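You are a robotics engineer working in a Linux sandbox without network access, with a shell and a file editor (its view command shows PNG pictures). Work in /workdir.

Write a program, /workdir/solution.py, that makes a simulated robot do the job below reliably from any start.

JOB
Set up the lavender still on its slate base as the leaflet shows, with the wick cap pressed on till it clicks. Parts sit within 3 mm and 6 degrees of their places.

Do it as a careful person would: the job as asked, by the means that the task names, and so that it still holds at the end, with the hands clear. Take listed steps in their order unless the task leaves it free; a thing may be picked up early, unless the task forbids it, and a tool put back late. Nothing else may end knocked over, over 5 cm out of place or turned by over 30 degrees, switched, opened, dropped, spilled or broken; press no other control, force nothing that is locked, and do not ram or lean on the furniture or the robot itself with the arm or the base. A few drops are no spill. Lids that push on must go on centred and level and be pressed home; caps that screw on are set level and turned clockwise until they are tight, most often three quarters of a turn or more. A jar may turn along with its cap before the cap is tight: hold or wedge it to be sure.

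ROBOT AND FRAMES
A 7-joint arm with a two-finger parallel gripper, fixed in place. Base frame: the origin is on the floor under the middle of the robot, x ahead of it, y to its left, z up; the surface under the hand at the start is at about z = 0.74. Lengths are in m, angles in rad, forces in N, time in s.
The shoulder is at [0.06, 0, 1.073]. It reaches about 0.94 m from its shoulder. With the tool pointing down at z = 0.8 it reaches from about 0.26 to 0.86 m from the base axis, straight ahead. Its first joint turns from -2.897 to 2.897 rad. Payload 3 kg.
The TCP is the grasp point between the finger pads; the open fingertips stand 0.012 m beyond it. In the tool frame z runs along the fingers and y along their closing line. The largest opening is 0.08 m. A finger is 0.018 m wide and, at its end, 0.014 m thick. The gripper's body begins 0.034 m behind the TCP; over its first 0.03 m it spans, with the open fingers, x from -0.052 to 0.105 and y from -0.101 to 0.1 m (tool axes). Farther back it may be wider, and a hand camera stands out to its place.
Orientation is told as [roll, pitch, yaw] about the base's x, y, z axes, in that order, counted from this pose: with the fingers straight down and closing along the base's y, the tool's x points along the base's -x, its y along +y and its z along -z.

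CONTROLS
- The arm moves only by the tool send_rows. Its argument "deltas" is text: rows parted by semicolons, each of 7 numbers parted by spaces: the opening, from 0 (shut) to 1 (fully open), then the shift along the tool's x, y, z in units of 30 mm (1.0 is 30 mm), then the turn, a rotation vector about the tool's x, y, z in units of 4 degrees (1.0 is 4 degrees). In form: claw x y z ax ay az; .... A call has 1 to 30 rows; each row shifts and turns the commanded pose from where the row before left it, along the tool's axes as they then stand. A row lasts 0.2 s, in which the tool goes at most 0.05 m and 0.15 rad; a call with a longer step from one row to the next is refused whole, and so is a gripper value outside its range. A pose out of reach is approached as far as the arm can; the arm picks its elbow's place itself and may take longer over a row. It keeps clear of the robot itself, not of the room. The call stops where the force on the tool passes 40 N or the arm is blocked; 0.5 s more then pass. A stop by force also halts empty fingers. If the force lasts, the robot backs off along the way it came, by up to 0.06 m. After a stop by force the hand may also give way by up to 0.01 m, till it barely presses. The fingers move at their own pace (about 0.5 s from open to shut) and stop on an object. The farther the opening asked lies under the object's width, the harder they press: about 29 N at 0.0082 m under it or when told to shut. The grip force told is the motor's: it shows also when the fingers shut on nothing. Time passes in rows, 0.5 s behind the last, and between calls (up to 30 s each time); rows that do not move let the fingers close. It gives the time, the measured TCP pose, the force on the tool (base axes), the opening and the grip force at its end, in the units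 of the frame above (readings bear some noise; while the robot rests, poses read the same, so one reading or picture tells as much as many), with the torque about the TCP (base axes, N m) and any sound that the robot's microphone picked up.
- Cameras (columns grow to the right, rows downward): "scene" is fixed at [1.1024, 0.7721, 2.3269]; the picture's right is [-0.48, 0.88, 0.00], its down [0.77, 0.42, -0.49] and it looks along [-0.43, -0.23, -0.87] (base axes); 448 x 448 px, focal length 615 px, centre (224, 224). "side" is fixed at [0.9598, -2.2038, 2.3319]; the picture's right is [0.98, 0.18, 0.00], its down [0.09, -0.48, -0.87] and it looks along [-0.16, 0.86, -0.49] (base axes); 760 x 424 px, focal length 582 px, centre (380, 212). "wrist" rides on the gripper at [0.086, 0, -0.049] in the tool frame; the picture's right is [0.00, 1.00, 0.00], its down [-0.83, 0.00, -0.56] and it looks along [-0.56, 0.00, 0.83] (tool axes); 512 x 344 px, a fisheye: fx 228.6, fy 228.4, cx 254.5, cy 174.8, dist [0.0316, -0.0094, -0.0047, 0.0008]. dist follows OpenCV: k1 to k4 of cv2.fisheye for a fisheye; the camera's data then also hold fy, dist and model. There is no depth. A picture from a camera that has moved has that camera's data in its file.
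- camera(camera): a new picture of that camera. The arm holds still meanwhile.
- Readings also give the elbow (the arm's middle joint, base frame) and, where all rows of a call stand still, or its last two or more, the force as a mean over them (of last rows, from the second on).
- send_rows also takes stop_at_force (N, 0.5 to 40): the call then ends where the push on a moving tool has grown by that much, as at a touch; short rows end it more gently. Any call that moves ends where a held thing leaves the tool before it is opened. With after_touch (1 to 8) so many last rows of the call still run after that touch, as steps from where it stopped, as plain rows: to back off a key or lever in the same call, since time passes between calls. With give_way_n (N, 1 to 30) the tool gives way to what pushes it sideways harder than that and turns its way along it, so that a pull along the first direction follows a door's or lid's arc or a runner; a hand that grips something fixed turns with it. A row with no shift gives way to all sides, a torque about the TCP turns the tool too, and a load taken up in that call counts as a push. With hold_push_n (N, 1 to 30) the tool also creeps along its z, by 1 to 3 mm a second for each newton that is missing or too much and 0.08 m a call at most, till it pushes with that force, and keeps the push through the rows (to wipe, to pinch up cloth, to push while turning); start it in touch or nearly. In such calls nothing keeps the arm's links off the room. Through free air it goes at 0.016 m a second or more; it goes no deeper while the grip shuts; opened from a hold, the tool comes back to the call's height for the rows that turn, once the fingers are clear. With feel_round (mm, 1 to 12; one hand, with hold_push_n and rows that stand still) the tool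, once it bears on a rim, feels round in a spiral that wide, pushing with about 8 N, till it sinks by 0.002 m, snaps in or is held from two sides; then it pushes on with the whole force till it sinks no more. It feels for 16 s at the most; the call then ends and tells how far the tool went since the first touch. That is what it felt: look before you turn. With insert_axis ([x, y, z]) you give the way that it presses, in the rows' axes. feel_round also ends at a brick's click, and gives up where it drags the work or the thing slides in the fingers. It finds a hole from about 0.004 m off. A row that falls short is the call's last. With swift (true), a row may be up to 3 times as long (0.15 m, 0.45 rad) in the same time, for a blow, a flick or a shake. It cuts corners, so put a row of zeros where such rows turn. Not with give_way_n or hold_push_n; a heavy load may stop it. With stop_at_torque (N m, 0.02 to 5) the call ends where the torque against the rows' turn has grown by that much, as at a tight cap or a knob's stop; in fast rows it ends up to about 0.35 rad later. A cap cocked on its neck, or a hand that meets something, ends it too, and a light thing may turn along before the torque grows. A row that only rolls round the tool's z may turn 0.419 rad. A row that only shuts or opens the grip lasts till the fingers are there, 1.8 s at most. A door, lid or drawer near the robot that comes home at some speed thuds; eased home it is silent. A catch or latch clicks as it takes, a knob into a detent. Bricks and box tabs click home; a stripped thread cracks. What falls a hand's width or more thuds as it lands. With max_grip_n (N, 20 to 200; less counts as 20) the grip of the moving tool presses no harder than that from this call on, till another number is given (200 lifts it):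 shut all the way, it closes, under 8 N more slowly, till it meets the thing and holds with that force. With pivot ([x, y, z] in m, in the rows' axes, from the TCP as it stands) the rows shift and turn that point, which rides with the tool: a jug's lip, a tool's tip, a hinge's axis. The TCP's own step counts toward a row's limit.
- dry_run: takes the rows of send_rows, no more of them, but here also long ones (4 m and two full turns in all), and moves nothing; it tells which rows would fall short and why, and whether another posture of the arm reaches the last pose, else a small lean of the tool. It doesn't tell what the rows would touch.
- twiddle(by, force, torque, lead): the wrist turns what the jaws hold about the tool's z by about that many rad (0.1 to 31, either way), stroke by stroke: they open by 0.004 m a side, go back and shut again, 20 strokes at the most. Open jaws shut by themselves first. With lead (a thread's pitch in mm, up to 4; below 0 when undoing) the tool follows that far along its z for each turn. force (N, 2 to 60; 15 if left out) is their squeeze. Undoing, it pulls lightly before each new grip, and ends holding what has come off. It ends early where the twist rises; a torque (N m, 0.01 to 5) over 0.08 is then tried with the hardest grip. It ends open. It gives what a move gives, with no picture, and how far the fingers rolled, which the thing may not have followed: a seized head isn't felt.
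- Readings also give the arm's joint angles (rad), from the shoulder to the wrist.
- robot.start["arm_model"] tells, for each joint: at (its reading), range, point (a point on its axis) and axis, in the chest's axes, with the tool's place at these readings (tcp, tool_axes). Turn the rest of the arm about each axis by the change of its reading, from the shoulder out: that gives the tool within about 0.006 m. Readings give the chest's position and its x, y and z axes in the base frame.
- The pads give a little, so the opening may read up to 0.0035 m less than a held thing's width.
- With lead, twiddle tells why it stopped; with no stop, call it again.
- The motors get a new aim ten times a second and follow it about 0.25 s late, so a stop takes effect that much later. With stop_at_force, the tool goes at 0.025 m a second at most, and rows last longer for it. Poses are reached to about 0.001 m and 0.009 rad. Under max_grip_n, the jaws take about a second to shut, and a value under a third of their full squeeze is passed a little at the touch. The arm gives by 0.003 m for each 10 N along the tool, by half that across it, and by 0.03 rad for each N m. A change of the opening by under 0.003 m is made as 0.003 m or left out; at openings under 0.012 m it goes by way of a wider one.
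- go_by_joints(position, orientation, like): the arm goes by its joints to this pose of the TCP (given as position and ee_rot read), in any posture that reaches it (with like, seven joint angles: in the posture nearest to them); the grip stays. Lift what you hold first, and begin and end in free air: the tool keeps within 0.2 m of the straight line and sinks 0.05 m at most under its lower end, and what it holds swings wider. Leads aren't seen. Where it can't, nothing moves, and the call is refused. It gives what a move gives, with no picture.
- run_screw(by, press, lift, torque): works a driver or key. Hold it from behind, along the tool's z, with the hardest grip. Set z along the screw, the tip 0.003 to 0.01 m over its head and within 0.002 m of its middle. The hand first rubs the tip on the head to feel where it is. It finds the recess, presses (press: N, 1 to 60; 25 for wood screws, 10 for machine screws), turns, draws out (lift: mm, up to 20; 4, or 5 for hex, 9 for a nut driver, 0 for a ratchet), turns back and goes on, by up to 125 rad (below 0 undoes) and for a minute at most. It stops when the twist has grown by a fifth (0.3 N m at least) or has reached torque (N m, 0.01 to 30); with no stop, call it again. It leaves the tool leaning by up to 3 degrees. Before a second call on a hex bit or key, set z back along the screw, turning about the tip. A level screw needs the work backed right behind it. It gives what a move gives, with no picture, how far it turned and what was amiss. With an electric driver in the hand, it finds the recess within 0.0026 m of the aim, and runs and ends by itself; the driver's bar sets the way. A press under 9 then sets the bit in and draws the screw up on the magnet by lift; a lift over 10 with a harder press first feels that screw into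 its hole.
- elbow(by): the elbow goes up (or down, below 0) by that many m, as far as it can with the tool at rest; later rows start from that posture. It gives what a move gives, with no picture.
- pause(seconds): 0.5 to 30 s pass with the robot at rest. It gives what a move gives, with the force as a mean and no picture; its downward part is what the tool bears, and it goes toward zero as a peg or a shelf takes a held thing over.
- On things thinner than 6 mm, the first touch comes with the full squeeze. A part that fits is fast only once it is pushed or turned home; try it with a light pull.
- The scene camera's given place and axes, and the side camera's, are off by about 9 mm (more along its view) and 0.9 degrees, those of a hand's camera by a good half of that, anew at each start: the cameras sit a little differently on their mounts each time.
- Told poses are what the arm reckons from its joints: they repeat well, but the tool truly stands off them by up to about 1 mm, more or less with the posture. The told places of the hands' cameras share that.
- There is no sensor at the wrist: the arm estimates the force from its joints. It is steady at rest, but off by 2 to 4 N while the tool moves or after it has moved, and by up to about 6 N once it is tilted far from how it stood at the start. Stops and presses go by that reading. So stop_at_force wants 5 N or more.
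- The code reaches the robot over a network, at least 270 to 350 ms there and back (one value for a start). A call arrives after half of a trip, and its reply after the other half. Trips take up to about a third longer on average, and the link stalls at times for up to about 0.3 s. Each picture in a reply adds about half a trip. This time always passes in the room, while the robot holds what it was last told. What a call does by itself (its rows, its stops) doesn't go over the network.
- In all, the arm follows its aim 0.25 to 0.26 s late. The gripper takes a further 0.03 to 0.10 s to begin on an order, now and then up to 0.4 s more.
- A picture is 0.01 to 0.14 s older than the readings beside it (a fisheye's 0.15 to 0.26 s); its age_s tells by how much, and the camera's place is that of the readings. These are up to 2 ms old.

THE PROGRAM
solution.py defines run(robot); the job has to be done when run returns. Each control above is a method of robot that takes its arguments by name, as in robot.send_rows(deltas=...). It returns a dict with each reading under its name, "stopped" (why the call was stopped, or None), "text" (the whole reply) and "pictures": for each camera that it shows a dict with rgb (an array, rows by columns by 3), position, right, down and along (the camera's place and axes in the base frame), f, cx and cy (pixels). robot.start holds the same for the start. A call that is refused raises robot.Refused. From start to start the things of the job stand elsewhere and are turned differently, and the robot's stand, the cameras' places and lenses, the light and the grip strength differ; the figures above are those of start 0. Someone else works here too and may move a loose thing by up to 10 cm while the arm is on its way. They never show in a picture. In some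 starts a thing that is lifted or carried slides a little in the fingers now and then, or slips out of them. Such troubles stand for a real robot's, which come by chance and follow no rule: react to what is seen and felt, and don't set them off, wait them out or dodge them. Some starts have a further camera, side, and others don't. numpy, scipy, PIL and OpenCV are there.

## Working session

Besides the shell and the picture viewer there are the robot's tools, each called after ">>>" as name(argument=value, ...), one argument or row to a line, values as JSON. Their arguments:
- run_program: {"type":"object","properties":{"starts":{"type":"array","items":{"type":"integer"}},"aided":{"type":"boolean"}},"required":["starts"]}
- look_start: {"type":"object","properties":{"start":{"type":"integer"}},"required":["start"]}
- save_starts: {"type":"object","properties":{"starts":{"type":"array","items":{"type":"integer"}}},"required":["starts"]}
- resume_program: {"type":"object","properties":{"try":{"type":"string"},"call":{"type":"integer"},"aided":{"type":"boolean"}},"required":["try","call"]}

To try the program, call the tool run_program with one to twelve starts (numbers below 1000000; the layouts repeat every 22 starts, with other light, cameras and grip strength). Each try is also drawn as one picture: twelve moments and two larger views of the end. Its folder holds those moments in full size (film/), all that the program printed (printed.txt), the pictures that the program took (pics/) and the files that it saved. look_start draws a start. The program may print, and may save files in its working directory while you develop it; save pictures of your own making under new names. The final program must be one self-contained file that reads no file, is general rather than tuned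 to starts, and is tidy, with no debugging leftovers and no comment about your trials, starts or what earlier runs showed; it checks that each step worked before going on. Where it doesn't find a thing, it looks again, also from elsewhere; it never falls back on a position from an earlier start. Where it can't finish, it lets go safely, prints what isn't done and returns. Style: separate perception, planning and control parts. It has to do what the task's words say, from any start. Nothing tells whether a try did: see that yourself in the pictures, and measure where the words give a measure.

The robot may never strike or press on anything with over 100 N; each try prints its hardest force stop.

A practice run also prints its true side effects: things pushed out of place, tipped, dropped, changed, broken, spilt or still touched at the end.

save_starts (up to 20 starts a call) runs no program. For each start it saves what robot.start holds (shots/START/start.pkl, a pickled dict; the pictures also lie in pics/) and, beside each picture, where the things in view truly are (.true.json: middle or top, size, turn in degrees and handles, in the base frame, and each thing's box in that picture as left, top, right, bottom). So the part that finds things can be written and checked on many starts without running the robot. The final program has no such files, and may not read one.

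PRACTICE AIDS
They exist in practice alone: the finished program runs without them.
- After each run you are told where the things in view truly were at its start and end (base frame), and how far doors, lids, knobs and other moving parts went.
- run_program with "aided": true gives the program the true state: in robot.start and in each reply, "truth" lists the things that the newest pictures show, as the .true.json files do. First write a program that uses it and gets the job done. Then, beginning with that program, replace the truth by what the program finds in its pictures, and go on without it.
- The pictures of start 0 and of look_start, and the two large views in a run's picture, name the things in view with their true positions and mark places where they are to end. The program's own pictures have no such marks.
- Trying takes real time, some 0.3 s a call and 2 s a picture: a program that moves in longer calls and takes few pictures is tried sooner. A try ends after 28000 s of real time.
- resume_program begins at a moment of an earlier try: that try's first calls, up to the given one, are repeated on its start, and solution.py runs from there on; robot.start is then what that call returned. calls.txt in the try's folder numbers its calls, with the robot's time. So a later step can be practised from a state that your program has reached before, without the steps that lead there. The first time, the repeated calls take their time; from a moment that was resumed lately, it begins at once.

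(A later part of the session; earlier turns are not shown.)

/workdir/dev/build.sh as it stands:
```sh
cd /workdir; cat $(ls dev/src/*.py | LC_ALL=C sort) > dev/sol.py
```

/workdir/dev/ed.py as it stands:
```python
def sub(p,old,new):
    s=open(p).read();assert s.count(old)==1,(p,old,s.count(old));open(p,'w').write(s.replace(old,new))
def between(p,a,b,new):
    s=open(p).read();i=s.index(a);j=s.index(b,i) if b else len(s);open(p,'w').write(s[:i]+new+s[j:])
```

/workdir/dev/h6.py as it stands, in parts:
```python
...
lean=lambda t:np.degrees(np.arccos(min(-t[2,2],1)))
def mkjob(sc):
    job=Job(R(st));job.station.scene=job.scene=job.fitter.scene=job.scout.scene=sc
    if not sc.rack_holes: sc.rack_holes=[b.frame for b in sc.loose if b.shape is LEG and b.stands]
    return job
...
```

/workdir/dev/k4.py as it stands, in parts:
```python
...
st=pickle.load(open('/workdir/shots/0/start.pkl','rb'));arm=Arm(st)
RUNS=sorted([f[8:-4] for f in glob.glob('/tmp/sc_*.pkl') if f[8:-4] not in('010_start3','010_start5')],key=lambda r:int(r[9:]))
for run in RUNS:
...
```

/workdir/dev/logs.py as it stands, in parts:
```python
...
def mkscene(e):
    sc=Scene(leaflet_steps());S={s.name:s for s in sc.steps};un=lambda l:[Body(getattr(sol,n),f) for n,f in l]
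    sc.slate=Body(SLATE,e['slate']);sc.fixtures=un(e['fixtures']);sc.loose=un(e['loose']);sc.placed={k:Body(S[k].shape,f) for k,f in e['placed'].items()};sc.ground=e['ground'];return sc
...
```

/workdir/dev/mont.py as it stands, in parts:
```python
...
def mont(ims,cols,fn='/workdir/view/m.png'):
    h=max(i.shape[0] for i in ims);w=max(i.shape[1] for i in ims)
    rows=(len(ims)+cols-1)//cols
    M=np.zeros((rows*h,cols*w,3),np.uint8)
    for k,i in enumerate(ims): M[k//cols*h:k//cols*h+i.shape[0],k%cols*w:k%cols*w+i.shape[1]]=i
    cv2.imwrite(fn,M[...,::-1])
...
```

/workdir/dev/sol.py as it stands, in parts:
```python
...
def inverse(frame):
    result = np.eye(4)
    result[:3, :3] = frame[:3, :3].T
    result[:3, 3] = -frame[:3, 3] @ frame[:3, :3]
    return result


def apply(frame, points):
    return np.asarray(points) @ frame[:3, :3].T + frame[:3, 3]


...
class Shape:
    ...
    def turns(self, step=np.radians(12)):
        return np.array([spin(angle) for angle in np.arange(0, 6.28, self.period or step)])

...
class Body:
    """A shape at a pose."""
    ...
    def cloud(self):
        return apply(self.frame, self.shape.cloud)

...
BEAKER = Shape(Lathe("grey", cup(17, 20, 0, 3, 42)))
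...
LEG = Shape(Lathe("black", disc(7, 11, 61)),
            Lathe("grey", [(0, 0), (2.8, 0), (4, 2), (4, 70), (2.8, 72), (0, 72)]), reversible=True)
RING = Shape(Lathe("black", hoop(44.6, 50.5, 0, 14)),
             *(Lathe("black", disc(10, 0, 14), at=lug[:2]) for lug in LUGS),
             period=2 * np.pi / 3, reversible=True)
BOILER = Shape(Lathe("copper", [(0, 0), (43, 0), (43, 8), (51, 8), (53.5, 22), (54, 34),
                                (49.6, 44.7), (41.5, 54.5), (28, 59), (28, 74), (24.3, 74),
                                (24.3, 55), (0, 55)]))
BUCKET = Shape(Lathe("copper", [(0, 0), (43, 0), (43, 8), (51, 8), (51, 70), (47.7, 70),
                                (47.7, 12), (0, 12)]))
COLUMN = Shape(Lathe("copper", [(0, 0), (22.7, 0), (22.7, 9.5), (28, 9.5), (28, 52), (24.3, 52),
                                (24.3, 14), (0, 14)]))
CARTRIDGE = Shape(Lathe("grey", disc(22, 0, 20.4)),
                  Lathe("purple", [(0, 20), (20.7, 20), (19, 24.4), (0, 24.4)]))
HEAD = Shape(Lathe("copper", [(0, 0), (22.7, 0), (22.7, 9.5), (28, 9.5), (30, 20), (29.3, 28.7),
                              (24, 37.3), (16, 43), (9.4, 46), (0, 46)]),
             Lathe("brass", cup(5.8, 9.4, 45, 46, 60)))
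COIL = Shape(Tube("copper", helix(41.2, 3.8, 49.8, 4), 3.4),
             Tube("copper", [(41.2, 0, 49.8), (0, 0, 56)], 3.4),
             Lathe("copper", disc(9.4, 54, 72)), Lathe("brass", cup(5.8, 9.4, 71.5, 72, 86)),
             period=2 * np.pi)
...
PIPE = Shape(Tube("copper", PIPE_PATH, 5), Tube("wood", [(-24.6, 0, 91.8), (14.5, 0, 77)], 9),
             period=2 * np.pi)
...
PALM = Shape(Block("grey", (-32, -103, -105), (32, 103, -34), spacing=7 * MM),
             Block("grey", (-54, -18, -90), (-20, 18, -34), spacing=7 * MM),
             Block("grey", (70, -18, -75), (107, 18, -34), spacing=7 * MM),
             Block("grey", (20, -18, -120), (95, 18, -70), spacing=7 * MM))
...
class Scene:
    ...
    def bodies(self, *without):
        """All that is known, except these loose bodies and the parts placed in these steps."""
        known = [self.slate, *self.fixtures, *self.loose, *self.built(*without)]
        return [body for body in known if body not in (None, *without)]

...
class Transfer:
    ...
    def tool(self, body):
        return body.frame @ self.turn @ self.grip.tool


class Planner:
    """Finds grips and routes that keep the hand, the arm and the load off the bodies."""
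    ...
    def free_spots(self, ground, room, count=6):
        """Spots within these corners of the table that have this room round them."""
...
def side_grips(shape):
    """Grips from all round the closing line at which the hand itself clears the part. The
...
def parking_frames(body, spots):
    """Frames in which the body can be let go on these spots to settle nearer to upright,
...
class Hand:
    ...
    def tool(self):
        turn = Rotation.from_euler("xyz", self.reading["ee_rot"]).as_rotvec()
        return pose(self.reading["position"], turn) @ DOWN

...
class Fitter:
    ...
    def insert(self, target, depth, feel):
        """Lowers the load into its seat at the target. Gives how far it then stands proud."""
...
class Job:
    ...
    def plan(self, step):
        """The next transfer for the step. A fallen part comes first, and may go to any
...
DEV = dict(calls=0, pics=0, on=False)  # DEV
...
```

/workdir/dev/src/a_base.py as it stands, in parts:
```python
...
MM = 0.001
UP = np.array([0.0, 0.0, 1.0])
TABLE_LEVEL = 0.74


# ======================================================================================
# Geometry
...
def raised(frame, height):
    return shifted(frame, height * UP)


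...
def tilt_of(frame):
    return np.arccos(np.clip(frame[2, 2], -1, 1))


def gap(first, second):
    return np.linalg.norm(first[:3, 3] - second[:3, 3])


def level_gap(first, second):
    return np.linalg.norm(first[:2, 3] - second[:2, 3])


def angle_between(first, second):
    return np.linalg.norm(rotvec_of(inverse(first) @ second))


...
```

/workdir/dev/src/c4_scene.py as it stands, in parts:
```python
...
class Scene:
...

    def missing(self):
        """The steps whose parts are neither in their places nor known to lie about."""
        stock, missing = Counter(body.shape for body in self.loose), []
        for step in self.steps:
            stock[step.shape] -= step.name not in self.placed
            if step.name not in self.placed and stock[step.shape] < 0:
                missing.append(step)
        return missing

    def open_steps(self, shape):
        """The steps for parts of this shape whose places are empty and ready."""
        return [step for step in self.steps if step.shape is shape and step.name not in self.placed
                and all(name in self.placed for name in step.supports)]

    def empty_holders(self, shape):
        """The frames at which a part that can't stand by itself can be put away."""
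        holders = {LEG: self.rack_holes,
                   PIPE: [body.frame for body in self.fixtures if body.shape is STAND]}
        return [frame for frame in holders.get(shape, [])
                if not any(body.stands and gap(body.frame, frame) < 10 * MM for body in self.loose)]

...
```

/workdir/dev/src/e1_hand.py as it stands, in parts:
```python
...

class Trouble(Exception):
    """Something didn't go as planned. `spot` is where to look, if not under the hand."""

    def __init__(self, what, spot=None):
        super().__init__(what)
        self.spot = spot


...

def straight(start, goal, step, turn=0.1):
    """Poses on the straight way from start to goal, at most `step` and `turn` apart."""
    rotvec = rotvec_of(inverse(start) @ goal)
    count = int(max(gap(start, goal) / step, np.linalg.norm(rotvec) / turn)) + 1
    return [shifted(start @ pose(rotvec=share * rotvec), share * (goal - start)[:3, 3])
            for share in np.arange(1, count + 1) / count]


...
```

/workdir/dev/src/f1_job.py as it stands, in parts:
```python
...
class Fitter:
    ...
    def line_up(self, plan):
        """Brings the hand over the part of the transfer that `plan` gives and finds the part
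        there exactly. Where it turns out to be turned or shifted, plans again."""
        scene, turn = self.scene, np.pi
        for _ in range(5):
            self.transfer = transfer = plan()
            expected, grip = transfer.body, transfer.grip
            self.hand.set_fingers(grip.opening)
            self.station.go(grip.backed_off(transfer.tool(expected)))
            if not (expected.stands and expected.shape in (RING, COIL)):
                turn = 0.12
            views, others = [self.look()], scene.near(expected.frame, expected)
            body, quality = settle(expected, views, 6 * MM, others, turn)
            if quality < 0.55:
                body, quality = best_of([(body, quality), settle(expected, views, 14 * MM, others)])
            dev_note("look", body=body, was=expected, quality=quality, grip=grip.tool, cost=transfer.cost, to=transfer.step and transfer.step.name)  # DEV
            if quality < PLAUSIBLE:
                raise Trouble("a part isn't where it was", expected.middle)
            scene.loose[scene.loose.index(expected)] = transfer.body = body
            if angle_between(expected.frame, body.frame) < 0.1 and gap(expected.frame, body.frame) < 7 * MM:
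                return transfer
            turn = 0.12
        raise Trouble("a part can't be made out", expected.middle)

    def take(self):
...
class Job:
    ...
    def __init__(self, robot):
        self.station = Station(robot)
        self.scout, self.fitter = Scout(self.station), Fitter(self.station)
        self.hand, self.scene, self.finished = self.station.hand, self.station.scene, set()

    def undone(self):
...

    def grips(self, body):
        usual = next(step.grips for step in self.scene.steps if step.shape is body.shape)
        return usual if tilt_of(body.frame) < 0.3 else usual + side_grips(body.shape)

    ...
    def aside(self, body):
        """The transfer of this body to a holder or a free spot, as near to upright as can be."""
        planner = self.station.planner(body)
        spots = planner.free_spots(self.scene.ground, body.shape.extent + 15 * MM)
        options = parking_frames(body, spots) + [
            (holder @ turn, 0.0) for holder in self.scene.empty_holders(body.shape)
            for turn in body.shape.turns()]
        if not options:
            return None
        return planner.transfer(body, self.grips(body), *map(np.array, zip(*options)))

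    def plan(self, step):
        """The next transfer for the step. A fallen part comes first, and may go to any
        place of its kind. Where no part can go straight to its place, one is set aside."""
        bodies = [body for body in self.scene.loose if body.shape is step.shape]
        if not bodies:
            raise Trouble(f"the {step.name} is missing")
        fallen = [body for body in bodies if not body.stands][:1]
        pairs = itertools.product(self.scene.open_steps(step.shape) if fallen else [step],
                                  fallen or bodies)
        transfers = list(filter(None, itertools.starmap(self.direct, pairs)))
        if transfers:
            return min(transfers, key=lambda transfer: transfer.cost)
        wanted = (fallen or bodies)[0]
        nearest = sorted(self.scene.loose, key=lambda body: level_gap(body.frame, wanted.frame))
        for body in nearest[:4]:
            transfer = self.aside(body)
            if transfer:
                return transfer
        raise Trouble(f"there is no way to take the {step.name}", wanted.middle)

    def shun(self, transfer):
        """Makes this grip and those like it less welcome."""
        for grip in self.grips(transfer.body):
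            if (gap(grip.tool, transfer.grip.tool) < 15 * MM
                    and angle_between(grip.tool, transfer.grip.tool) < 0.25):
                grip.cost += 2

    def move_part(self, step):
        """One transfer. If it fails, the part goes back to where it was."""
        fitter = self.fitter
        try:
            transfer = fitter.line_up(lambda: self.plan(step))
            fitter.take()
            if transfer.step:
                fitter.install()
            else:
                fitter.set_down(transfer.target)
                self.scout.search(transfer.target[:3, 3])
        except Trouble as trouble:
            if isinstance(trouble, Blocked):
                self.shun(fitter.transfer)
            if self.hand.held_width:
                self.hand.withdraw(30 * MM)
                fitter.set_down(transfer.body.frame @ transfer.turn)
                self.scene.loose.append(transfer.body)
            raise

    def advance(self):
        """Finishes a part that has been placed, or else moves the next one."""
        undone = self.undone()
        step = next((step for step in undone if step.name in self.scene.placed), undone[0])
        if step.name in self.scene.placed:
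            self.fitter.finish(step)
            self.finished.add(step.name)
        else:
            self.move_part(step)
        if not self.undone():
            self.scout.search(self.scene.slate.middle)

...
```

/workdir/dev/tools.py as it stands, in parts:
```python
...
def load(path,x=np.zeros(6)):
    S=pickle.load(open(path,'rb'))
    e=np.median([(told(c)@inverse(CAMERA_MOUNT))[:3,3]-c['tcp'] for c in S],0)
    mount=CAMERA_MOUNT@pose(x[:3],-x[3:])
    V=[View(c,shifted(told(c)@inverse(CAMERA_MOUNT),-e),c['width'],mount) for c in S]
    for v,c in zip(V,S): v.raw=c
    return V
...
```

```bash
cd /workdir/dev; cat > k7.py <<'E'
from h6 import *
def topview(sc,extra=(),box=(-0.1,0.95),px=800):
    im=np.full((px,px,3),235,np.uint8);k=px/(box[1]-box[0])
    P=np.concatenate([b.cloud() for b in sc.bodies()]);P=P[np.argsort(P[:,2])]
    for p in P[::2]:
        h=np.clip((p[2]-0.74)/0.27,0,1);cv2.circle(im,(int((p[0]-box[0])*k),int(px-(p[1]-box[0])*k)),1,(int(255*h),int(160*(1-h)),int(255*(1-h))),-1)
    for E in extra:
        for p in E: cv2.circle(im,(int((p[0]-box[0])*k),int(px-(p[1]-box[0])*k)),0,(0,0,0),-1)
    cv2.circle(im,(int((0.06-box[0])*k),int(px-(0-box[0])*k)),5,(0,0,0),-1)
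    return im
if __name__=='__main__':
  sc=mkscene(pickle.load(open('/tmp/sc_013_start9.pkl','rb')));job=mkjob(sc)
  for step in sc.steps:
    if step.name=='cartridge': break
    tr=job.plan(step);sc.loose.remove(tr.body);sc.placed[step.name]=Body(step.shape,inverse(sc.slate.frame)@tr.target)
  tr=job.plan(step);print(SN[tr.body.shape],tr.cost,tr.target[:3,3],lean(tr.tool(tr.body)),[ (SN[b.shape],b.middle) for b in sc.loose])
  mont([topview(sc,[apply(tr.tool(tr.body),PALM.cloud)])],1)
E
python k7.py
```

```text
HEAD 0.19799243537848074 [0.58 0.32 0.74] 8.537736462515939e-07 [('HEAD', array([0.45, 0.32, 0.77])), ('PIPE', array([0.36, 0.84, 0.81])), ('CARTRIDGE', array([0.59, 0.6 , 0.75]))]
```

View /workdir/view/m.png

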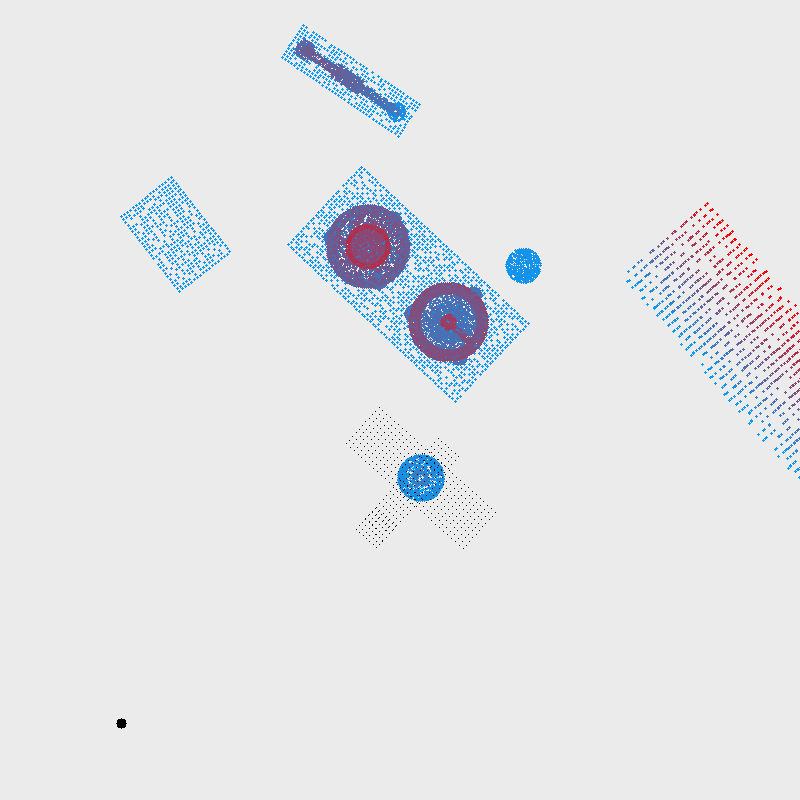

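```bash
cd /workdir/dev; cat > src/d3_choice.py <<'E'


class Strategy:
    """Chooses which part to move next, how to hold it and where to bring it."""

    HARD = 7.0

    def __init__(self, arm, scene):
        self.arm, self.scene = arm, scene

    def planner(self, *without):
        return Planner(self.arm, self.scene.level, self.scene.bodies(*without))

    def grips(self, body):
        usual = next(step.grips for step in self.scene.steps if step.shape is body.shape)
        return usual if tilt_of(body.frame) < 0.3 else usual + side_grips(body.shape)

    def shun(self, transfer):
        """Makes this grip and those like it less welcome."""
        for grip in self.grips(transfer.body):
            if (gap(grip.tool, transfer.grip.tool) < 15 * MM
                    and angle_between(grip.tool, transfer.grip.tool) < 0.25):
                grip.cost += 2

    def direct(self, steps, bodies):
        """The best transfer of one of these bodies to the place of one of these steps."""
        transfers = []
        for step, body in itertools.product(steps, bodies):
            targets = raised(self.scene.slate.frame @ step.place, step.drop) @ step.shape.turns()
            transfer = self.planner(body).transfer(body, self.grips(body), targets)
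            transfers += [replace(transfer, step=step)] if transfer else []
        return min(transfers, key=lambda transfer: transfer.cost, default=None)

    def aside(self, body):
        """The transfer of this body to a holder or a free spot, as near to upright as can be."""
        planner = self.planner(body)
        spots = planner.free_spots(self.scene.ground, body.shape.extent + 15 * MM)
        options = parking_frames(body, spots) + [
            (holder @ turn, 0.0) for holder in self.scene.empty_holders(body.shape)
            for turn in body.shape.turns()]
        if not options:
            return None
        return planner.transfer(body, self.grips(body), *map(np.array, zip(*options)))

    def part_walled_in(self):
        """A loose part that will be hard to get at once the parts before it are built in."""
        ahead = copy.copy(self.scene)
        ahead.loose, ahead.placed = list(ahead.loose), dict(ahead.placed)
        for step in ahead.steps[:-1]:
            bodies = [body for body in ahead.loose if body.shape is step.shape]
            if step.name in ahead.placed or not bodies:
                continue
            transfer = Strategy(self.arm, ahead).direct([step], bodies)
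            if step.shape is not LEG and (transfer is None or transfer.cost > self.HARD):
                return bodies[0]
            ahead.loose.remove(transfer.body if transfer else bodies[0])
            ahead.placed[step.name] = Body(step.shape, step.place)
        return None

    def next_transfer(self, step):
        """A fallen part comes first, and may go to any place of its kind. Where no part can go
        straight to its place, it or a neighbour is set aside."""
        bodies = [body for body in self.scene.loose if body.shape is step.shape]
        if not bodies:
            raise Trouble(f"the {step.name} is missing")
        fallen = [body for body in bodies if not body.stands][:1]
        steps = self.scene.open_steps(step.shape) if fallen else [step]
        wanted = (fallen or bodies)[0]
        nearest = sorted(self.scene.loose, key=lambda body: level_gap(body.frame, wanted.frame))
        return (self.direct(steps, fallen or bodies)
                or next(filter(None, map(self.aside, nearest[:4])), None))
E
python - <<'E'
from ed import *
p='src/f1_job.py'
between(p,'    def grips(self, body):','    def move_part','')
between(p,'    def move_part','            if transfer.step:','''    def move_part(self, plan):
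        """One transfer, as `plan` gives it. If it fails, the part goes back to where it was."""
        fitter = self.fitter
        try:
            transfer = fitter.line_up(plan)
            fitter.take()
''')
sub(p,'self.shun(fitter.transfer)','self.strategy.shun(fitter.transfer)')
sub(p,'''        self.hand, self.scene, self.finished = self.station.hand, self.station.scene, set()
''','''        self.hand, self.scene = self.station.hand, self.station.scene
        self.strategy = Strategy(self.station.arm, self.scene)
        self.finished, self.looked_ahead = set(), False
''')
sub(p,'''        else:
            self.move_part(step)
''','''        elif step.shape is LEG and not self.looked_ahead:
            self.look_ahead()
        else:
            self.move_part(lambda: self.strategy.next_transfer(step))
''')
sub(p,'''    def advance(self):''','''    def look_ahead(self):
        """Before the still grows tall, moves a part out from behind it."""
        body = self.strategy.part_walled_in()
        self.looked_ahead = body is None or self.strategy.aside(body) is None
        if not self.looked_ahead:
            self.move_part(lambda: self.strategy.aside(self.scene.loose_near(body)))

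    def advance(self):''')
sub(p,'''            self.transfer = transfer = plan()
''','''            self.transfer = transfer = plan()
            if transfer is None:
                raise Trouble("there is no way to take the part")
''')
sub('src/c4_scene.py','''    def missing(self):''','''    def loose_near(self, body):
        """The loose body that now stands for this one."""
        return min((other for other in self.loose if other.shape is body.shape),
                   key=lambda other: gap(other.frame, body.frame))

    def missing(self):''')
# Trouble is used by planning too
s=open('src/e1_hand.py').read();i=s.index('class Trouble');j=s.index('def straight');exc=s[i:j]
open('src/e1_hand.py','w').write(s[:i]+s[j:])
sub('src/a_base.py','''TABLE_LEVEL = 0.74

''','''TABLE_LEVEL = 0.74


'''+exc.rstrip('\n')+'\n\n')
E
sh build.sh
sed -i 's/job.station.scene=job.scene=/job.strategy.scene=job.station.scene=job.scene=/; s/job.plan(step)/job.strategy.next_transfer(step)/' h6.py
cat > k8.py <<'E'
from k7 import *
for f in sorted(glob.glob('/tmp/sc_*.pkl')):
    sc=mkscene(pickle.load(open(f,'rb')));job=mkjob(sc)
    for step in sc.steps[:3]:
        sc.loose.remove([b for b in sc.loose if b.shape is step.shape][0]);sc.placed[step.name]=Body(step.shape,step.place)
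    t0=time.time();b=job.strategy.part_walled_in()
    if b is not None:
        tr=job.strategy.aside(b);print(f,SN[b.shape],tr.cost,tr.target[:3,3],lean(tr.tool(b)),time.time()-t0)
        sc.loose[sc.loose.index(b)]=Body(b.shape,tr.target);print(job.strategy.part_walled_in())
print(time.time()-t0)
E
python k8.py
```

```text
/tmp/sc_013_start9.pkl CARTRIDGE 1.4878606258801181 [0.26 0.52 0.74] 8.000000000000027 11.665345907211304
None
22.718888521194458
```

```bash
cd /workdir/dev; python - <<'E'
from ed import *
sub('src/d3_choice.py','''            transfer = Strategy(self.arm, ahead).direct([step], bodies)
            if step.shape is not LEG and (transfer is None or transfer.cost > self.HARD):
                return bodies[0]
            ahead.loose.remove(transfer.body if transfer else bodies[0])
''','''            if step.shape is not LEG:
                transfer = Strategy(self.arm, ahead).direct([step], bodies[:1])
                if transfer is None or transfer.cost > self.HARD:
                    return bodies[0]
            ahead.loose.remove(bodies[0])
''')
E
ls ../shots; python - <<'E'
import pickle,glob
for f in sorted(glob.glob('/workdir/shots/*/start.pkl'),key=lambda f:int(f.split('/')[-2])):
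    s=pickle.load(open(f,'rb'));print(f.split('/')[-2],s['pictures']['scene']['position'],s['position'],list(s['pictures']))
E
```

```text
0
1
10
11
12
13
14
15
16
17
18
19
2
3
4
5
6
7
8
9
0 [1.1024 0.7721 2.3269] [0.3499, 0.4369, 1.0807] ['scene', 'wrist', 'side']
1 [0.3979 0.6459 1.4522] [-0.048, 0.4201, 1.0105] ['scene', 'wrist']
2 [ 1.1849 -1.7213  2.2805] [0.3938, 0.2838, 0.9839] ['scene', 'wrist', 'side']
3 [ 1.0514 -2.263   1.9411] [0.2054, 0.4619, 1.0613] ['scene', 'wrist', 'side']
4 [ 1.2796 -1.6998  1.991 ] [0.3301, 0.4521, 1.0562] ['scene', 'wrist', 'side']
5 [ 1.2738 -1.7398  2.1845] [0.06, 0.3746, 0.9875] ['scene', 'wrist', 'side']
6 [0.0542 0.646  1.4523] [0.4198, 0.051, 1.0435] ['scene', 'wrist', 'side']
7 [ 1.0732 -2.1122  1.9388] [0.4546, 0.0323, 1.0291] ['scene', 'wrist', 'side']
8 [0.3981 0.6462 1.4521] [-0.0694, 0.4045, 1.0017] ['scene', 'wrist']
9 [ 1.273  -1.6181  1.8814] [0.4012, 0.1275, 1.0851] ['scene', 'wrist', 'side']
10 [ 1.2176 -2.1866  1.8754] [0.3718, 0.4185, 1.0792] ['scene', 'wrist', 'side']
11 [ 1.433  -3.1402  1.9062] [0.4714, 0.114, 0.9992] ['scene', 'wrist', 'side']
12 [ 0.8609 -2.5056  1.825 ] [0.3996, 0.2985, 1.0503] ['scene', 'wrist', 'side']
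13 [1.4164 0.2298 1.9815] [0.2984, 0.325, 0.9838] ['scene', 'wrist', 'side']
14 [ 0.843  -2.4467  2.3252] [-0.0169, 0.4762, 1.0204] ['scene', 'wrist', 'side']
15 [ 1.3757 -2.4994  2.2093] [0.1888, 0.3366, 1.0126] ['scene', 'wrist', 'side']
16 [ 0.9894 -2.4372  2.075 ] [0.3679, 0.3162, 1.0257] ['scene', 'wrist', 'side']
17 [ 1.2299 -2.745   2.3344] [0.3601, 0.3644, 1.0854] ['scene', 'wrist', 'side']
18 [ 1.541 -2.053  2.191] [0.2274, 0.3461, 1.0447] ['scene', 'wrist', 'side']
19 [ 1.0005 -2.4394  1.7859] [0.4763, 0.0933, 1.0186] ['scene', 'wrist', 'side']
```

```bash
cd /workdir/dev; cat > x3.py <<'E'

_run = run
def run(robot):
    table = {0.4012: "BUCKET", 0.4198: "LEG RING", -0.0169: "BURNER LEG COLUMN PIPE", 0.3938: "BEAKER LEG BOILER HEAD",
             0.4546: "CAP RING COIL CARTRIDGE PIPE", -0.0694: "BURNER BEAKER BUCKET HEAD",
             0.2984: "LEG BOILER COLUMN CARTRIDGE PIPE", 0.1888: "CAP LEG BUCKET COIL"}
    key = min(table, key=lambda x: abs(x - robot.start["position"][0]))
    DEV["rng"] = np.random.default_rng(int(abs(key) * 1e4))
    DEV["drops"] = table[key].split()
    print("drops", DEV["drops"])
    _run(robot)
E
sh build.sh; cat sol.py x3.py > ../solution.py; cd ..; python - <<'E'
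import ast,builtins,sys
sys.path.insert(0,'/workdir');import solution as s
src=open('/workdir/solution.py').read();t=ast.parse(src)
bound={n.id for n in ast.walk(t) if isinstance(n,ast.Name) and isinstance(n.ctx,ast.Store)}|{a.arg for a in ast.walk(t) if isinstance(a,ast.arg)}|{n.name for n in ast.walk(t) if isinstance(n,(ast.FunctionDef,ast.ClassDef,ast.ExceptHandler))}
print({n.id for n in ast.walk(t) if isinstance(n,ast.Name)}-bound-set(dir(s))-set(dir(builtins)))
attrs={n.attr for n in ast.walk(t) if isinstance(n,ast.Attribute) and isinstance(n.ctx,ast.Load) and ast.unparse(n.value).split('.')[-1] in('self','hand','scene','fitter','scout','station','strategy','arm','camera','transfer','step','grip')}
defined={n.attr for n in ast.walk(t) if isinstance(n,ast.Attribute) and isinstance(n.ctx,ast.Store)}|bound
print(attrs-defined)
E
rm -rf __pycache__
```

```text
set()
set()
```

>>> run_program(
  starts=[9,6,14,2,7,8,13,15],
  aided=true,
)

```text
start 9: the program ran to its end; ended at 1073 s after 514 calls; force stops 0; side effects: none; picture: runs/014_start9/film.png
truly, at the start (base frame, m): slate base middle [0.436, 0.577, 0.751], turned -43.0 degrees; iron leg middle [0.089, 0.66, 0.785], turned -52.0 degrees; iron leg middle [0.113, 0.629, 0.785], turned -52.0 degrees; iron leg middle [0.138, 0.597, 0.785], turned -52.0 degrees; iron leg middle [0.123, 0.687, 0.785], turned -52.0 degrees; iron leg middle [0.148, 0.656, 0.785], turned -52.0 degrees; iron leg middle [0.173, 0.624, 0.785], turned -52.0 degrees; trivet ring middle [0.496, 0.74, 0.747], turned 41.0 degrees; trivet ring middle [0.202, 0.761, 0.747], turned 151.0 degrees; spirit burner middle [0.227, 0.508, 0.755], turned -38.0 degrees; small beaker middle [0.255, 0.597, 0.761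], turned -131.0 degrees; copper boiler middle [0.595, 0.39, 0.777], turned -51.0 degrees; copper column middle [0.361, 0.417, 0.766], turned 90.0 degrees; lavender cartridge middle [0.587, 0.6, 0.753], turned 43.0 degrees; onion head middle [0.452, 0.322, 0.77], turned -23.0 degrees; cooling bucket middle [0.745, 0.213, 0.775], turned 49.0 degrees
truly, at the end (base frame, m): slate base middle [0.436, 0.577, 0.751], turned -43.0 degrees; iron leg middle [0.502, 0.481, 0.783], turned -95.0 degrees; iron leg middle [0.337, 0.637, 0.783], turned -70.0 degrees; iron leg middle [0.397, 0.581, 0.783], turned -71.0 degrees; iron leg middle [0.441, 0.538, 0.783], turned -84.0 degrees; iron leg middle [0.521, 0.562, 0.783], turned -83.0 degrees; iron leg middle [0.416, 0.661, 0.783], turned -72.0 degrees; trivet ring middle [0.485, 0.528, 0.815], turned 76.0 degrees; trivet ring middle [0.385, 0.623, 0.815], turned -163.0 degrees; spirit burner middle [0.382, 0.627, 0.773], turned -57.0 degrees; small beaker middle [0.487, 0.527, 0.779], turned -151.0 degrees; copper boiler middle [0.384, 0.627, 0.851], turned -22.0 degrees; copper column middle [0.385, 0.626, 0.905], turned 109.0 degrees; lavender cartridge middle [0.385, 0.626, 0.906], turned 131.0 degrees; onion head middle [0.384, 0.626, 0.952], turned -3.0 degrees; cooling bucket middle [0.489, 0.527, 0.849], turned 82.0 degrees
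drops ['BUCKET']
At the drop ring: the fingers didn't get hold of a part.
At the bucket: a part slipped out of the fingers.
At the column: a part slipped out of the fingers.
The still is set up.

start 6: the program ran to its end; ended at 3118 s after 1187 calls; force stops 0; side effects: none; picture: runs/014_start6/film.png
truly, at the start (base frame, m): slate base middle [0.469, 0.501, 0.751], turned -48.0 degrees; iron leg middle [0.22, 0.534, 0.785], turned -59.0 degrees; trivet ring middle [0.265, 0.671, 0.747], turned -47.0 degrees; trivet ring middle [0.039, 0.756, 0.747], turned 45.0 degrees; spirit burner middle [0.233, 0.45, 0.755], turned -125.0 degrees; small beaker middle [0.286, 0.489, 0.761], turned 162.0 degrees; copper boiler middle [0.642, 0.297, 0.777], turned 75.0 degrees; copper column middle [0.396, 0.378, 0.766], turned 114.0 degrees; lavender cartridge middle [0.412, 0.27, 0.753], turned -108.0 degrees; onion head middle [0.54, 0.19, 0.77], turned 132.0 degrees; cooling bucket middle [0.609, 0.096, 0.775], turned -161.0 degrees; cooling coil middle [0.774, 0.213, 0.783], turned -114.0 degrees; swan neck pipe middle [0.442, 0.827, 0.807], turned -71.0 degrees; wick cap middle [0.32, 0.34, 0.752], turned 84.0 degrees
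truly, at the end (base frame, m): slate base middle [0.469, 0.501, 0.751], turned -48.0 degrees; iron leg middle [0.472, 0.462, 0.783], turned -92.0 degrees; trivet ring middle [0.423, 0.556, 0.815], turned -48.0 degrees; trivet ring middle [0.52, 0.45, 0.815], turned -48.0 degrees; spirit burner middle [0.42, 0.555, 0.773], turned -149.0 degrees; small beaker middle [0.517, 0.448, 0.779], turned 134.0 degrees; copper boiler middle [0.422, 0.552, 0.851], turned 99.0 degrees; copper column middle [0.422, 0.551, 0.905], turned 123.0 degrees; lavender cartridge middle [0.425, 0.55, 0.906], turned -80.0 degrees; onion head middle [0.579, 0.219, 0.77], turned 124.0 degrees; cooling bucket middle [0.516, 0.451, 0.849], turned -125.0 degrees; cooling coil middle [0.515, 0.453, 0.869], turned -51.0 degrees; swan neck pipe middle [0.598, 0.147, 0.783], turned -75.0 degrees; wick cap middle [0.42, 0.555, 0.793], turned 96.0 degrees
drops ['LEG', 'RING']
At the beaker: a part slipped out of the fingers.
At the leg 5: the leg 5 may sit high.
At the flame ring: a part slipped out of the fingers.
At the flame ring: a part slipped out of the fingers.
At the pipe: the pipe may sit high.
At the bucket: the fingers didn't get hold of a part.
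At the bucket: the fingers didn't get hold of a part.
Stopped: the bucket has been tried often enough.
Not done: bucket, coil, head, pipe.

start 14: the program ran to its end; ended at 1469 s after 613 calls; force stops 0; side effects: none; picture: runs/014_start14/film.png
truly, at the start (base frame, m): slate base middle [0.437, 0.458, 0.751], turned -49.0 degrees; iron leg middle [0.084, 0.571, 0.785], turned -47.0 degrees; iron leg middle [0.111, 0.541, 0.785], turned -47.0 degrees; iron leg middle [0.138, 0.512, 0.785], turned -47.0 degrees; iron leg middle [0.116, 0.6, 0.785], turned -47.0 degrees; iron leg middle [0.143, 0.571, 0.785], turned -47.0 degrees; iron leg middle [0.17, 0.542, 0.785], turned -47.0 degrees; trivet ring middle [0.25, 0.6, 0.747], turned -49.0 degrees; trivet ring middle [0.044, 0.811, 0.747], turned 104.0 degrees; spirit burner middle [0.268, 0.309, 0.755], turned 96.0 degrees; small beaker middle [0.329, 0.387, 0.761], turned -30.0 degrees; copper boiler middle [0.626, 0.298, 0.777], turned 61.0 degrees; copper column middle [0.465, 0.242, 0.766], turned -101.0 degrees; lavender cartridge middle [0.362, 0.296, 0.753], turned -71.0 degrees; onion head middle [0.536, 0.134, 0.77], turned -35.0 degrees; cooling bucket middle [0.678, 0.006, 0.775], turned -46.0 degrees
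truly, at the end (base frame, m): slate base middle [0.437, 0.458, 0.751], turned -49.0 degrees; iron leg middle [0.138, 0.512, 0.785], turned -47.0 degrees; iron leg middle [0.17, 0.542, 0.785], turned -47.0 degrees; trivet ring middle [0.25, 0.6, 0.747], turned -49.0 degrees; trivet ring middle [0.044, 0.811, 0.747], turned 104.0 degrees; spirit burner middle [0.267, 0.307, 0.755], turned 96.0 degrees; small beaker middle [0.329, 0.387, 0.761], turned -30.0 degrees; copper boiler middle [0.626, 0.298, 0.777], turned 61.0 degrees; copper column middle [0.465, 0.242, 0.766], turned -101.0 degrees; lavender cartridge middle [0.362, 0.296, 0.753], turned -71.0 degrees; onion head middle [0.536, 0.134, 0.77], turned -35.0 degrees; cooling bucket middle [0.678, 0.006, 0.775], turned -46.0 degrees; cooling coil middle [0.732, 0.151, 0.783], turned -49.0 degrees; swan neck pipe middle [0.358, 0.79, 0.807], turned -32.0 degrees; wick cap middle [0.542, 0.637, 0.752], turned 180.0 degrees
drops ['BURNER', 'LEG', 'COLUMN', 'PIPE']
At the burner: a part slipped out of the fingers.
At the burner: the burner is missing.
At the burner: the burner is missing.
At the burner: the burner is missing.
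At the burner: the burner is missing.
At the burner: the burner is missing.
At the burner: the burner is missing.
At the burner: the burner is missing.
At the burner: the burner is missing.
At the burner: the burner is missing.
At the burner: the burner is missing.
At the burner: the burner is missing.
Stopped: the burner has been tried often enough.
Not done: burner, beaker, wick cap, leg 1, leg 2, leg 3, leg 4, leg 5, leg 6, flame ring, drop ring, boiler, bucket, column, coil, cartridge, head, pipe.

start 2: the program ran to its end; ended at 4163 s after 1612 calls; force stops 0; side effects: still leg is still touched; picture: runs/014_start2/film.png
truly, at the start (base frame, m): slate base middle [0.498, 0.524, 0.751], turned 135.0 degrees; iron leg middle [0.14, 0.471, 0.785], turned -47.0 degrees; iron leg middle [0.167, 0.441, 0.785], turned -47.0 degrees; iron leg middle [0.145, 0.53, 0.785], turned -47.0 degrees; iron leg middle [0.172, 0.501, 0.785], turned -47.0 degrees; iron leg middle [0.2, 0.471, 0.785], turned -47.0 degrees; trivet ring middle [0.234, 0.637, 0.747], turned -57.0 degrees; trivet ring middle [0.082, 0.762, 0.747], turned -152.0 degrees; spirit burner middle [0.387, 0.174, 0.755], turned 110.0 degrees; small beaker middle [0.523, 0.281, 0.761], turned -23.0 degrees; copper boiler middle [0.701, 0.353, 0.777], turned 163.0 degrees; copper column middle [0.474, 0.217, 0.766], turned 44.0 degrees; lavender cartridge middle [0.349, 0.473, 0.753], turned -66.0 degrees; onion head middle [0.533, 0.059, 0.77], turned -35.0 degrees; cooling bucket middle [0.665, 0.023, 0.775], turned 134.0 degrees; cooling coil middle [0.795, 0.197, 0.783], turned 95.0 degrees
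truly, at the end (base frame, m): slate base middle [0.498, 0.524, 0.751], turned 135.0 degrees; iron leg middle [0.595, 0.459, 0.783], turned -87.0 degrees; iron leg middle [0.413, 0.541, 0.783], turned -68.0 degrees; iron leg middle [0.515, 0.439, 0.783], turned -80.0 degrees; iron leg middle [0.398, 0.507, 0.747], turned 43.0 degrees; iron leg middle [0.536, 0.519, 0.783], turned 16.0 degrees; trivet ring middle [0.253, 0.637, 0.747], turned -40.0 degrees; trivet ring middle [0.62, 0.196, 0.747], turned -180.0 degrees; spirit burner middle [0.549, 0.473, 0.773], turned 125.0 degrees; small beaker middle [0.448, 0.574, 0.779], turned -48.0 degrees; copper boiler middle [0.701, 0.353, 0.777], turned 163.0 degrees; copper column middle [0.474, 0.217, 0.766], turned 44.0 degrees; lavender cartridge middle [0.327, 0.435, 0.753], turned -97.0 degrees; onion head middle [0.533, 0.059, 0.77], turned -35.0 degrees; cooling bucket middle [0.665, 0.023, 0.775], turned 134.0 degrees; cooling coil middle [0.795, 0.197, 0.783], turned 95.0 degrees
drops ['BEAKER', 'LEG', 'BOILER', 'HEAD']
At the beaker: a part slipped out of the fingers.
At the wick cap: the fingers didn't get hold of a part.
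At the leg 2: a part slipped out of the fingers.
At the leg 2: the fingers didn't get hold of a part.
At the leg 2: a part isn't where it was.
At the leg 5: a part slipped out of the fingers.
At the leg 5: the fingers didn't get hold of a part.
At the leg 5: the leg 5 is missing.
At the leg 5: the fingers didn't get hold of a part.
At the leg 5: a part isn't where it was.
At the leg 5: the fingers didn't get hold of a part.
At the leg 5: the fingers didn't get hold of a part.
At the leg 5: the leg 5 is missing.
At the leg 5: the leg 5 is missing.
At the leg 5: the leg 5 is missing.
At the leg 5: the leg 5 is missing.
At the leg 5: the leg 5 is missing.
Stopped: the leg 5 has been tried often enough.
Not done: leg 5, leg 6, flame ring, drop ring, boiler, bucket, column, coil, cartridge, head, pipe.

start 7: the program ran to its end; ended at 1558 s after 661 calls; force stops 0; side effects: none; picture: runs/014_start7/film.png
truly, at the start (base frame, m): slate base middle [0.432, 0.409, 0.751], turned -48.0 degrees; iron leg middle [0.105, 0.544, 0.785], turned -57.0 degrees; iron leg middle [0.127, 0.51, 0.785], turned -57.0 degrees; iron leg middle [0.148, 0.477, 0.785], turned -57.0 degrees; iron leg middle [0.142, 0.568, 0.785], turned -57.0 degrees; iron leg middle [0.164, 0.534, 0.785], turned -57.0 degrees; iron leg middle [0.185, 0.5, 0.785], turned -57.0 degrees; trivet ring middle [0.236, 0.631, 0.747], turned -52.0 degrees; trivet ring middle [0.106, 0.744, 0.747], turned -155.0 degrees; spirit burner middle [0.346, 0.334, 0.755], turned -51.0 degrees; small beaker middle [0.281, 0.313, 0.761], turned -147.0 degrees; copper boiler middle [0.632, 0.24, 0.777], turned -42.0 degrees; copper column middle [0.489, 0.172, 0.766], turned 72.0 degrees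; lavender cartridge middle [0.417, 0.248, 0.753], turned -109.0 degrees; onion head middle [0.615, 0.45, 0.77], turned -54.0 degrees; cooling bucket middle [0.576, 0.103, 0.775], turned 38.0 degrees
truly, at the end (base frame, m): slate base middle [0.432, 0.409, 0.751], turned -48.0 degrees; iron leg middle [0.338, 0.477, 0.783], turned -94.0 degrees; iron leg middle [0.435, 0.37, 0.783], turned -141.0 degrees; iron leg middle [0.492, 0.308, 0.783], turned -106.0 degrees; iron leg middle [0.419, 0.495, 0.783], turned -81.0 degrees; iron leg middle [0.394, 0.416, 0.783], turned -71.0 degrees; iron leg middle [0.516, 0.388, 0.783], turned -81.0 degrees; trivet ring middle [0.484, 0.358, 0.815], turned -48.0 degrees; trivet ring middle [0.384, 0.459, 0.815], turned -167.0 degrees; spirit burner middle [0.383, 0.463, 0.773], turned -39.0 degrees; small beaker middle [0.479, 0.355, 0.779], turned -158.0 degrees; copper boiler middle [0.383, 0.464, 0.851], turned -6.0 degrees; copper column middle [0.382, 0.462, 0.905], turned 108.0 degrees; lavender cartridge middle [0.417, 0.248, 0.753], turned -109.0 degrees; onion head middle [0.615, 0.45, 0.77], turned -54.0 degrees; cooling bucket middle [0.482, 0.356, 0.849], turned 62.0 degrees
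drops ['CAP', 'RING', 'COIL', 'CARTRIDGE', 'PIPE']
At the wick cap: a part slipped out of the fingers.
At the flame ring: a part slipped out of the fingers.
At the coil: a part slipped out of the fingers.
At the coil: the fingers didn't get hold of a part.
At the coil: the fingers didn't get hold of a part.
At the coil: the fingers didn't get hold of a part.
At the coil: the fingers didn't get hold of a part.
At the coil: the fingers didn't get hold of a part.
At the coil: the fingers didn't get hold of a part.
At the coil: the fingers didn't get hold of a part.
At the coil: the fingers didn't get hold of a part.
At the coil: the fingers didn't get hold of a part.
At the coil: a part isn't where it was.
At the coil: a part isn't where it was.
Stopped: the coil has been tried often enough.
Not done: coil, cartridge, head, pipe.

start 8: the program ran to its end; ended at 1235 s after 563 calls; force stops 0; side effects: none; picture: runs/014_start8/film.png
truly, at the start (base frame, m): slate base middle [0.444, 0.536, 0.751], turned 68.0 degrees; iron leg middle [0.002, 0.543, 0.785], turned -42.0 degrees; iron leg middle [0.032, 0.516, 0.785], turned -42.0 degrees; iron leg middle [0.061, 0.489, 0.785], turned -42.0 degrees; iron leg middle [0.031, 0.575, 0.785], turned -42.0 degrees; iron leg middle [0.061, 0.549, 0.785], turned -42.0 degrees; iron leg middle [0.091, 0.522, 0.785], turned -42.0 degrees; trivet ring middle [0.164, 0.608, 0.747], turned -147.0 degrees; trivet ring middle [-0.017, 0.776, 0.747], turned 5.0 degrees; spirit burner middle [0.164, 0.423, 0.755], turned -115.0 degrees; small beaker middle [0.256, 0.346, 0.761], turned 138.0 degrees; copper boiler middle [0.564, 0.269, 0.777], turned 91.0 degrees; copper column middle [0.321, 0.22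, 0.766], turned -55.0 degrees; lavender cartridge middle [0.333, 0.313, 0.753], turned -125.0 degrees; onion head middle [0.428, 0.181, 0.77], turned 130.0 degrees; cooling bucket middle [0.621, 0.009, 0.775], turned 106.0 degrees
truly, at the end (base frame, m): slate base middle [0.444, 0.536, 0.751], turned 68.0 degrees; trivet ring middle [0.419, 0.472, 0.815], turned -52.0 degrees; copper boiler middle [0.416, 0.469, 0.851], turned 111.0 degrees; copper column middle [0.416, 0.469, 0.905], turned -34.0 degrees; onion head middle [0.416, 0.47, 0.952], turned 173.0 degrees; cooling bucket middle [0.472, 0.603, 0.849], turned 151.0 degrees; cooling coil middle [0.471, 0.603, 0.869], turned 6.0 degrees; swan neck pipe middle [0.444, 0.537, 0.953], turned 68.0 degrees
drops ['BURNER', 'BEAKER', 'BUCKET', 'HEAD']
At the burner: a part slipped out of the fingers.
At the beaker: a part slipped out of the fingers.
At the flame ring: a part slipped out of the fingers.
At the bucket: a part slipped out of the fingers.
At the coil: a part slipped out of the fingers.
At the head: a part slipped out of the fingers.
The still is set up.

start 13: the program ran to its end; ended at 1473 s after 646 calls; force stops 0; side effects: none; picture: runs/014_start13/film.png
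truly, at the start (base frame, m): slate base middle [0.516, 0.375, 0.751], turned -45.0 degrees; iron leg middle [0.16, 0.461, 0.785], turned -46.0 degrees; iron leg middle [0.188, 0.432, 0.785], turned -46.0 degrees; iron leg middle [0.215, 0.403, 0.785], turned -46.0 degrees; iron leg middle [0.192, 0.492, 0.785], turned -46.0 degrees; iron leg middle [0.219, 0.463, 0.785], turned -46.0 degrees; iron leg middle [0.247, 0.434, 0.785], turned -46.0 degrees; trivet ring middle [0.331, 0.535, 0.747], turned -56.0 degrees; trivet ring middle [0.161, 0.679, 0.747], turned 153.0 degrees; spirit burner middle [0.385, 0.315, 0.755], turned -19.0 degrees; small beaker middle [0.685, 0.445, 0.761], turned -35.0 degrees; copper boiler middle [0.641, 0.185, 0.777], turned -49.0 degrees; copper column middle [0.54, 0.138, 0.766], turned -41.0 degrees; lavender cartridge middle [0.758, 0.239, 0.753], turned 131.0 degrees; onion head middle [0.616, 0.051, 0.77], turned -35.0 degrees; cooling bucket middle [0.801, -0.086, 0.775], turned -43.0 degrees
truly, at the end (base frame, m): slate base middle [0.516, 0.375, 0.751], turned -45.0 degrees; iron leg middle [0.601, 0.357, 0.783], turned -90.0 degrees; iron leg middle [0.58, 0.277, 0.783], turned -91.0 degrees; iron leg middle [0.499, 0.46, 0.783], turned -78.0 degrees; trivet ring middle [0.468, 0.429, 0.815], turned -45.0 degrees; trivet ring middle [0.564, 0.325, 0.815], turned 75.0 degrees; spirit burner middle [0.465, 0.426, 0.773], turned -16.0 degrees; small beaker middle [0.567, 0.325, 0.779], turned -32.0 degrees; copper boiler middle [0.465, 0.426, 0.851], turned 13.0 degrees; copper column middle [0.465, 0.425, 0.905], turned -180.0 degrees; lavender cartridge middle [0.465, 0.425, 0.906], turned 157.0 degrees; onion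 head middle [0.465, 0.426, 0.952], turned 4.0 degrees; cooling bucket middle [0.567, 0.324, 0.849], turned -3.0 degrees; cooling coil middle [0.569, 0.324, 0.869], turned -45.0 degrees; swan neck pipe middle [0.518, 0.376, 0.953], turned -44.0 degrees
drops ['LEG', 'BOILER', 'COLUMN', 'CARTRIDGE', 'PIPE']
At the boiler: a part slipped out of the fingers.
At the column: a part slipped out of the fingers.
At the column: a part slipped out of the fingers.
At the cartridge: a part slipped out of the fingers.
At the pipe: a part slipped out of the fingers.
The still is set up.

start 15: the program ran to its end; ended at 3276 s after 1213 calls; force stops 0; side effects: none; picture: runs/014_start15/film.png
truly, at the start (base frame, m): slate base middle [0.521, 0.59, 0.751], turned -118.0 degrees; iron leg middle [0.081, 0.559, 0.785], turned -61.0 degrees; iron leg middle [0.101, 0.524, 0.785], turned -61.0 degrees; iron leg middle [0.121, 0.489, 0.785], turned -61.0 degrees; iron leg middle [0.12, 0.581, 0.785], turned -61.0 degrees; iron leg middle [0.139, 0.546, 0.785], turned -61.0 degrees; iron leg middle [0.159, 0.511, 0.785], turned -61.0 degrees; trivet ring middle [0.245, 0.62, 0.747], turned -30.0 degrees; trivet ring middle [0.043, 0.737, 0.747], turned 88.0 degrees; spirit burner middle [0.337, 0.269, 0.755], turned 131.0 degrees; small beaker middle [0.353, 0.342, 0.761], turned 122.0 degrees; copper boiler middle [0.59, 0.251, 0.777], turned -45.0 degrees; copper column middle [0.693, 0.137, 0.766], turned 98.0 degrees; lavender cartridge middle [0.507, 0.342, 0.753], turned -79.0 degrees; onion head middle [0.428, 0.227, 0.77], turned -73.0 degrees; cooling bucket middle [0.557, 0.083, 0.775], turned 36.0 degrees
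truly, at the end (base frame, m): slate base middle [0.521, 0.59, 0.751], turned -118.0 degrees; iron leg middle [0.156, 0.629, 0.747], turned 137.0 degrees; iron leg middle [0.101, 0.524, 0.785], turned -61.0 degrees; iron leg middle [0.121, 0.489, 0.785], turned -61.0 degrees; iron leg middle [0.119, 0.581, 0.785], turned -61.0 degrees; iron leg middle [0.139, 0.546, 0.785], turned -61.0 degrees; iron leg middle [0.159, 0.511, 0.785], turned -61.0 degrees; trivet ring middle [0.247, 0.62, 0.747], turned -31.0 degrees; trivet ring middle [0.061, 0.727, 0.747], turned 64.0 degrees; spirit burner middle [0.555, 0.654, 0.773], turned 25.0 degrees; small beaker middle [0.486, 0.525, 0.779], turned 124.0 degrees; copper boiler middle [0.59, 0.251, 0.777], turned -45.0 degrees; copper column middle [0.693, 0.137, 0.766], turned 98.0 degrees; lavender cartridge middle [0.507, 0.342, 0.753], turned -79.0 degrees; onion head middle [0.428, 0.227, 0.77], turned -73.0 degrees; cooling bucket middle [0.557, 0.083, 0.775], turned 36.0 degrees
drops ['CAP', 'LEG', 'BUCKET', 'COIL']
At the wick cap: a part slipped out of the fingers.
At the leg 1: a part slipped out of the fingers.
At the leg 1: the fingers didn't get hold of a part.
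At the leg 1: a part isn't where it was.
At the beaker: the beaker is missing.
At the beaker: the beaker is missing.
At the beaker: the beaker is missing.
At the beaker: the beaker is missing.
At the beaker: the beaker is missing.
At the beaker: the beaker is missing.
At the beaker: the beaker is missing.
At the beaker: the beaker is missing.
At the beaker: the beaker is missing.
At the beaker: the beaker is missing.
Stopped: the beaker has been tried often enough.
Not done: beaker, leg 1, leg 2, leg 3, leg 4, leg 5, leg 6, flame ring, drop ring, boiler, bucket, column, coil, cartridge, head, pipe.
```

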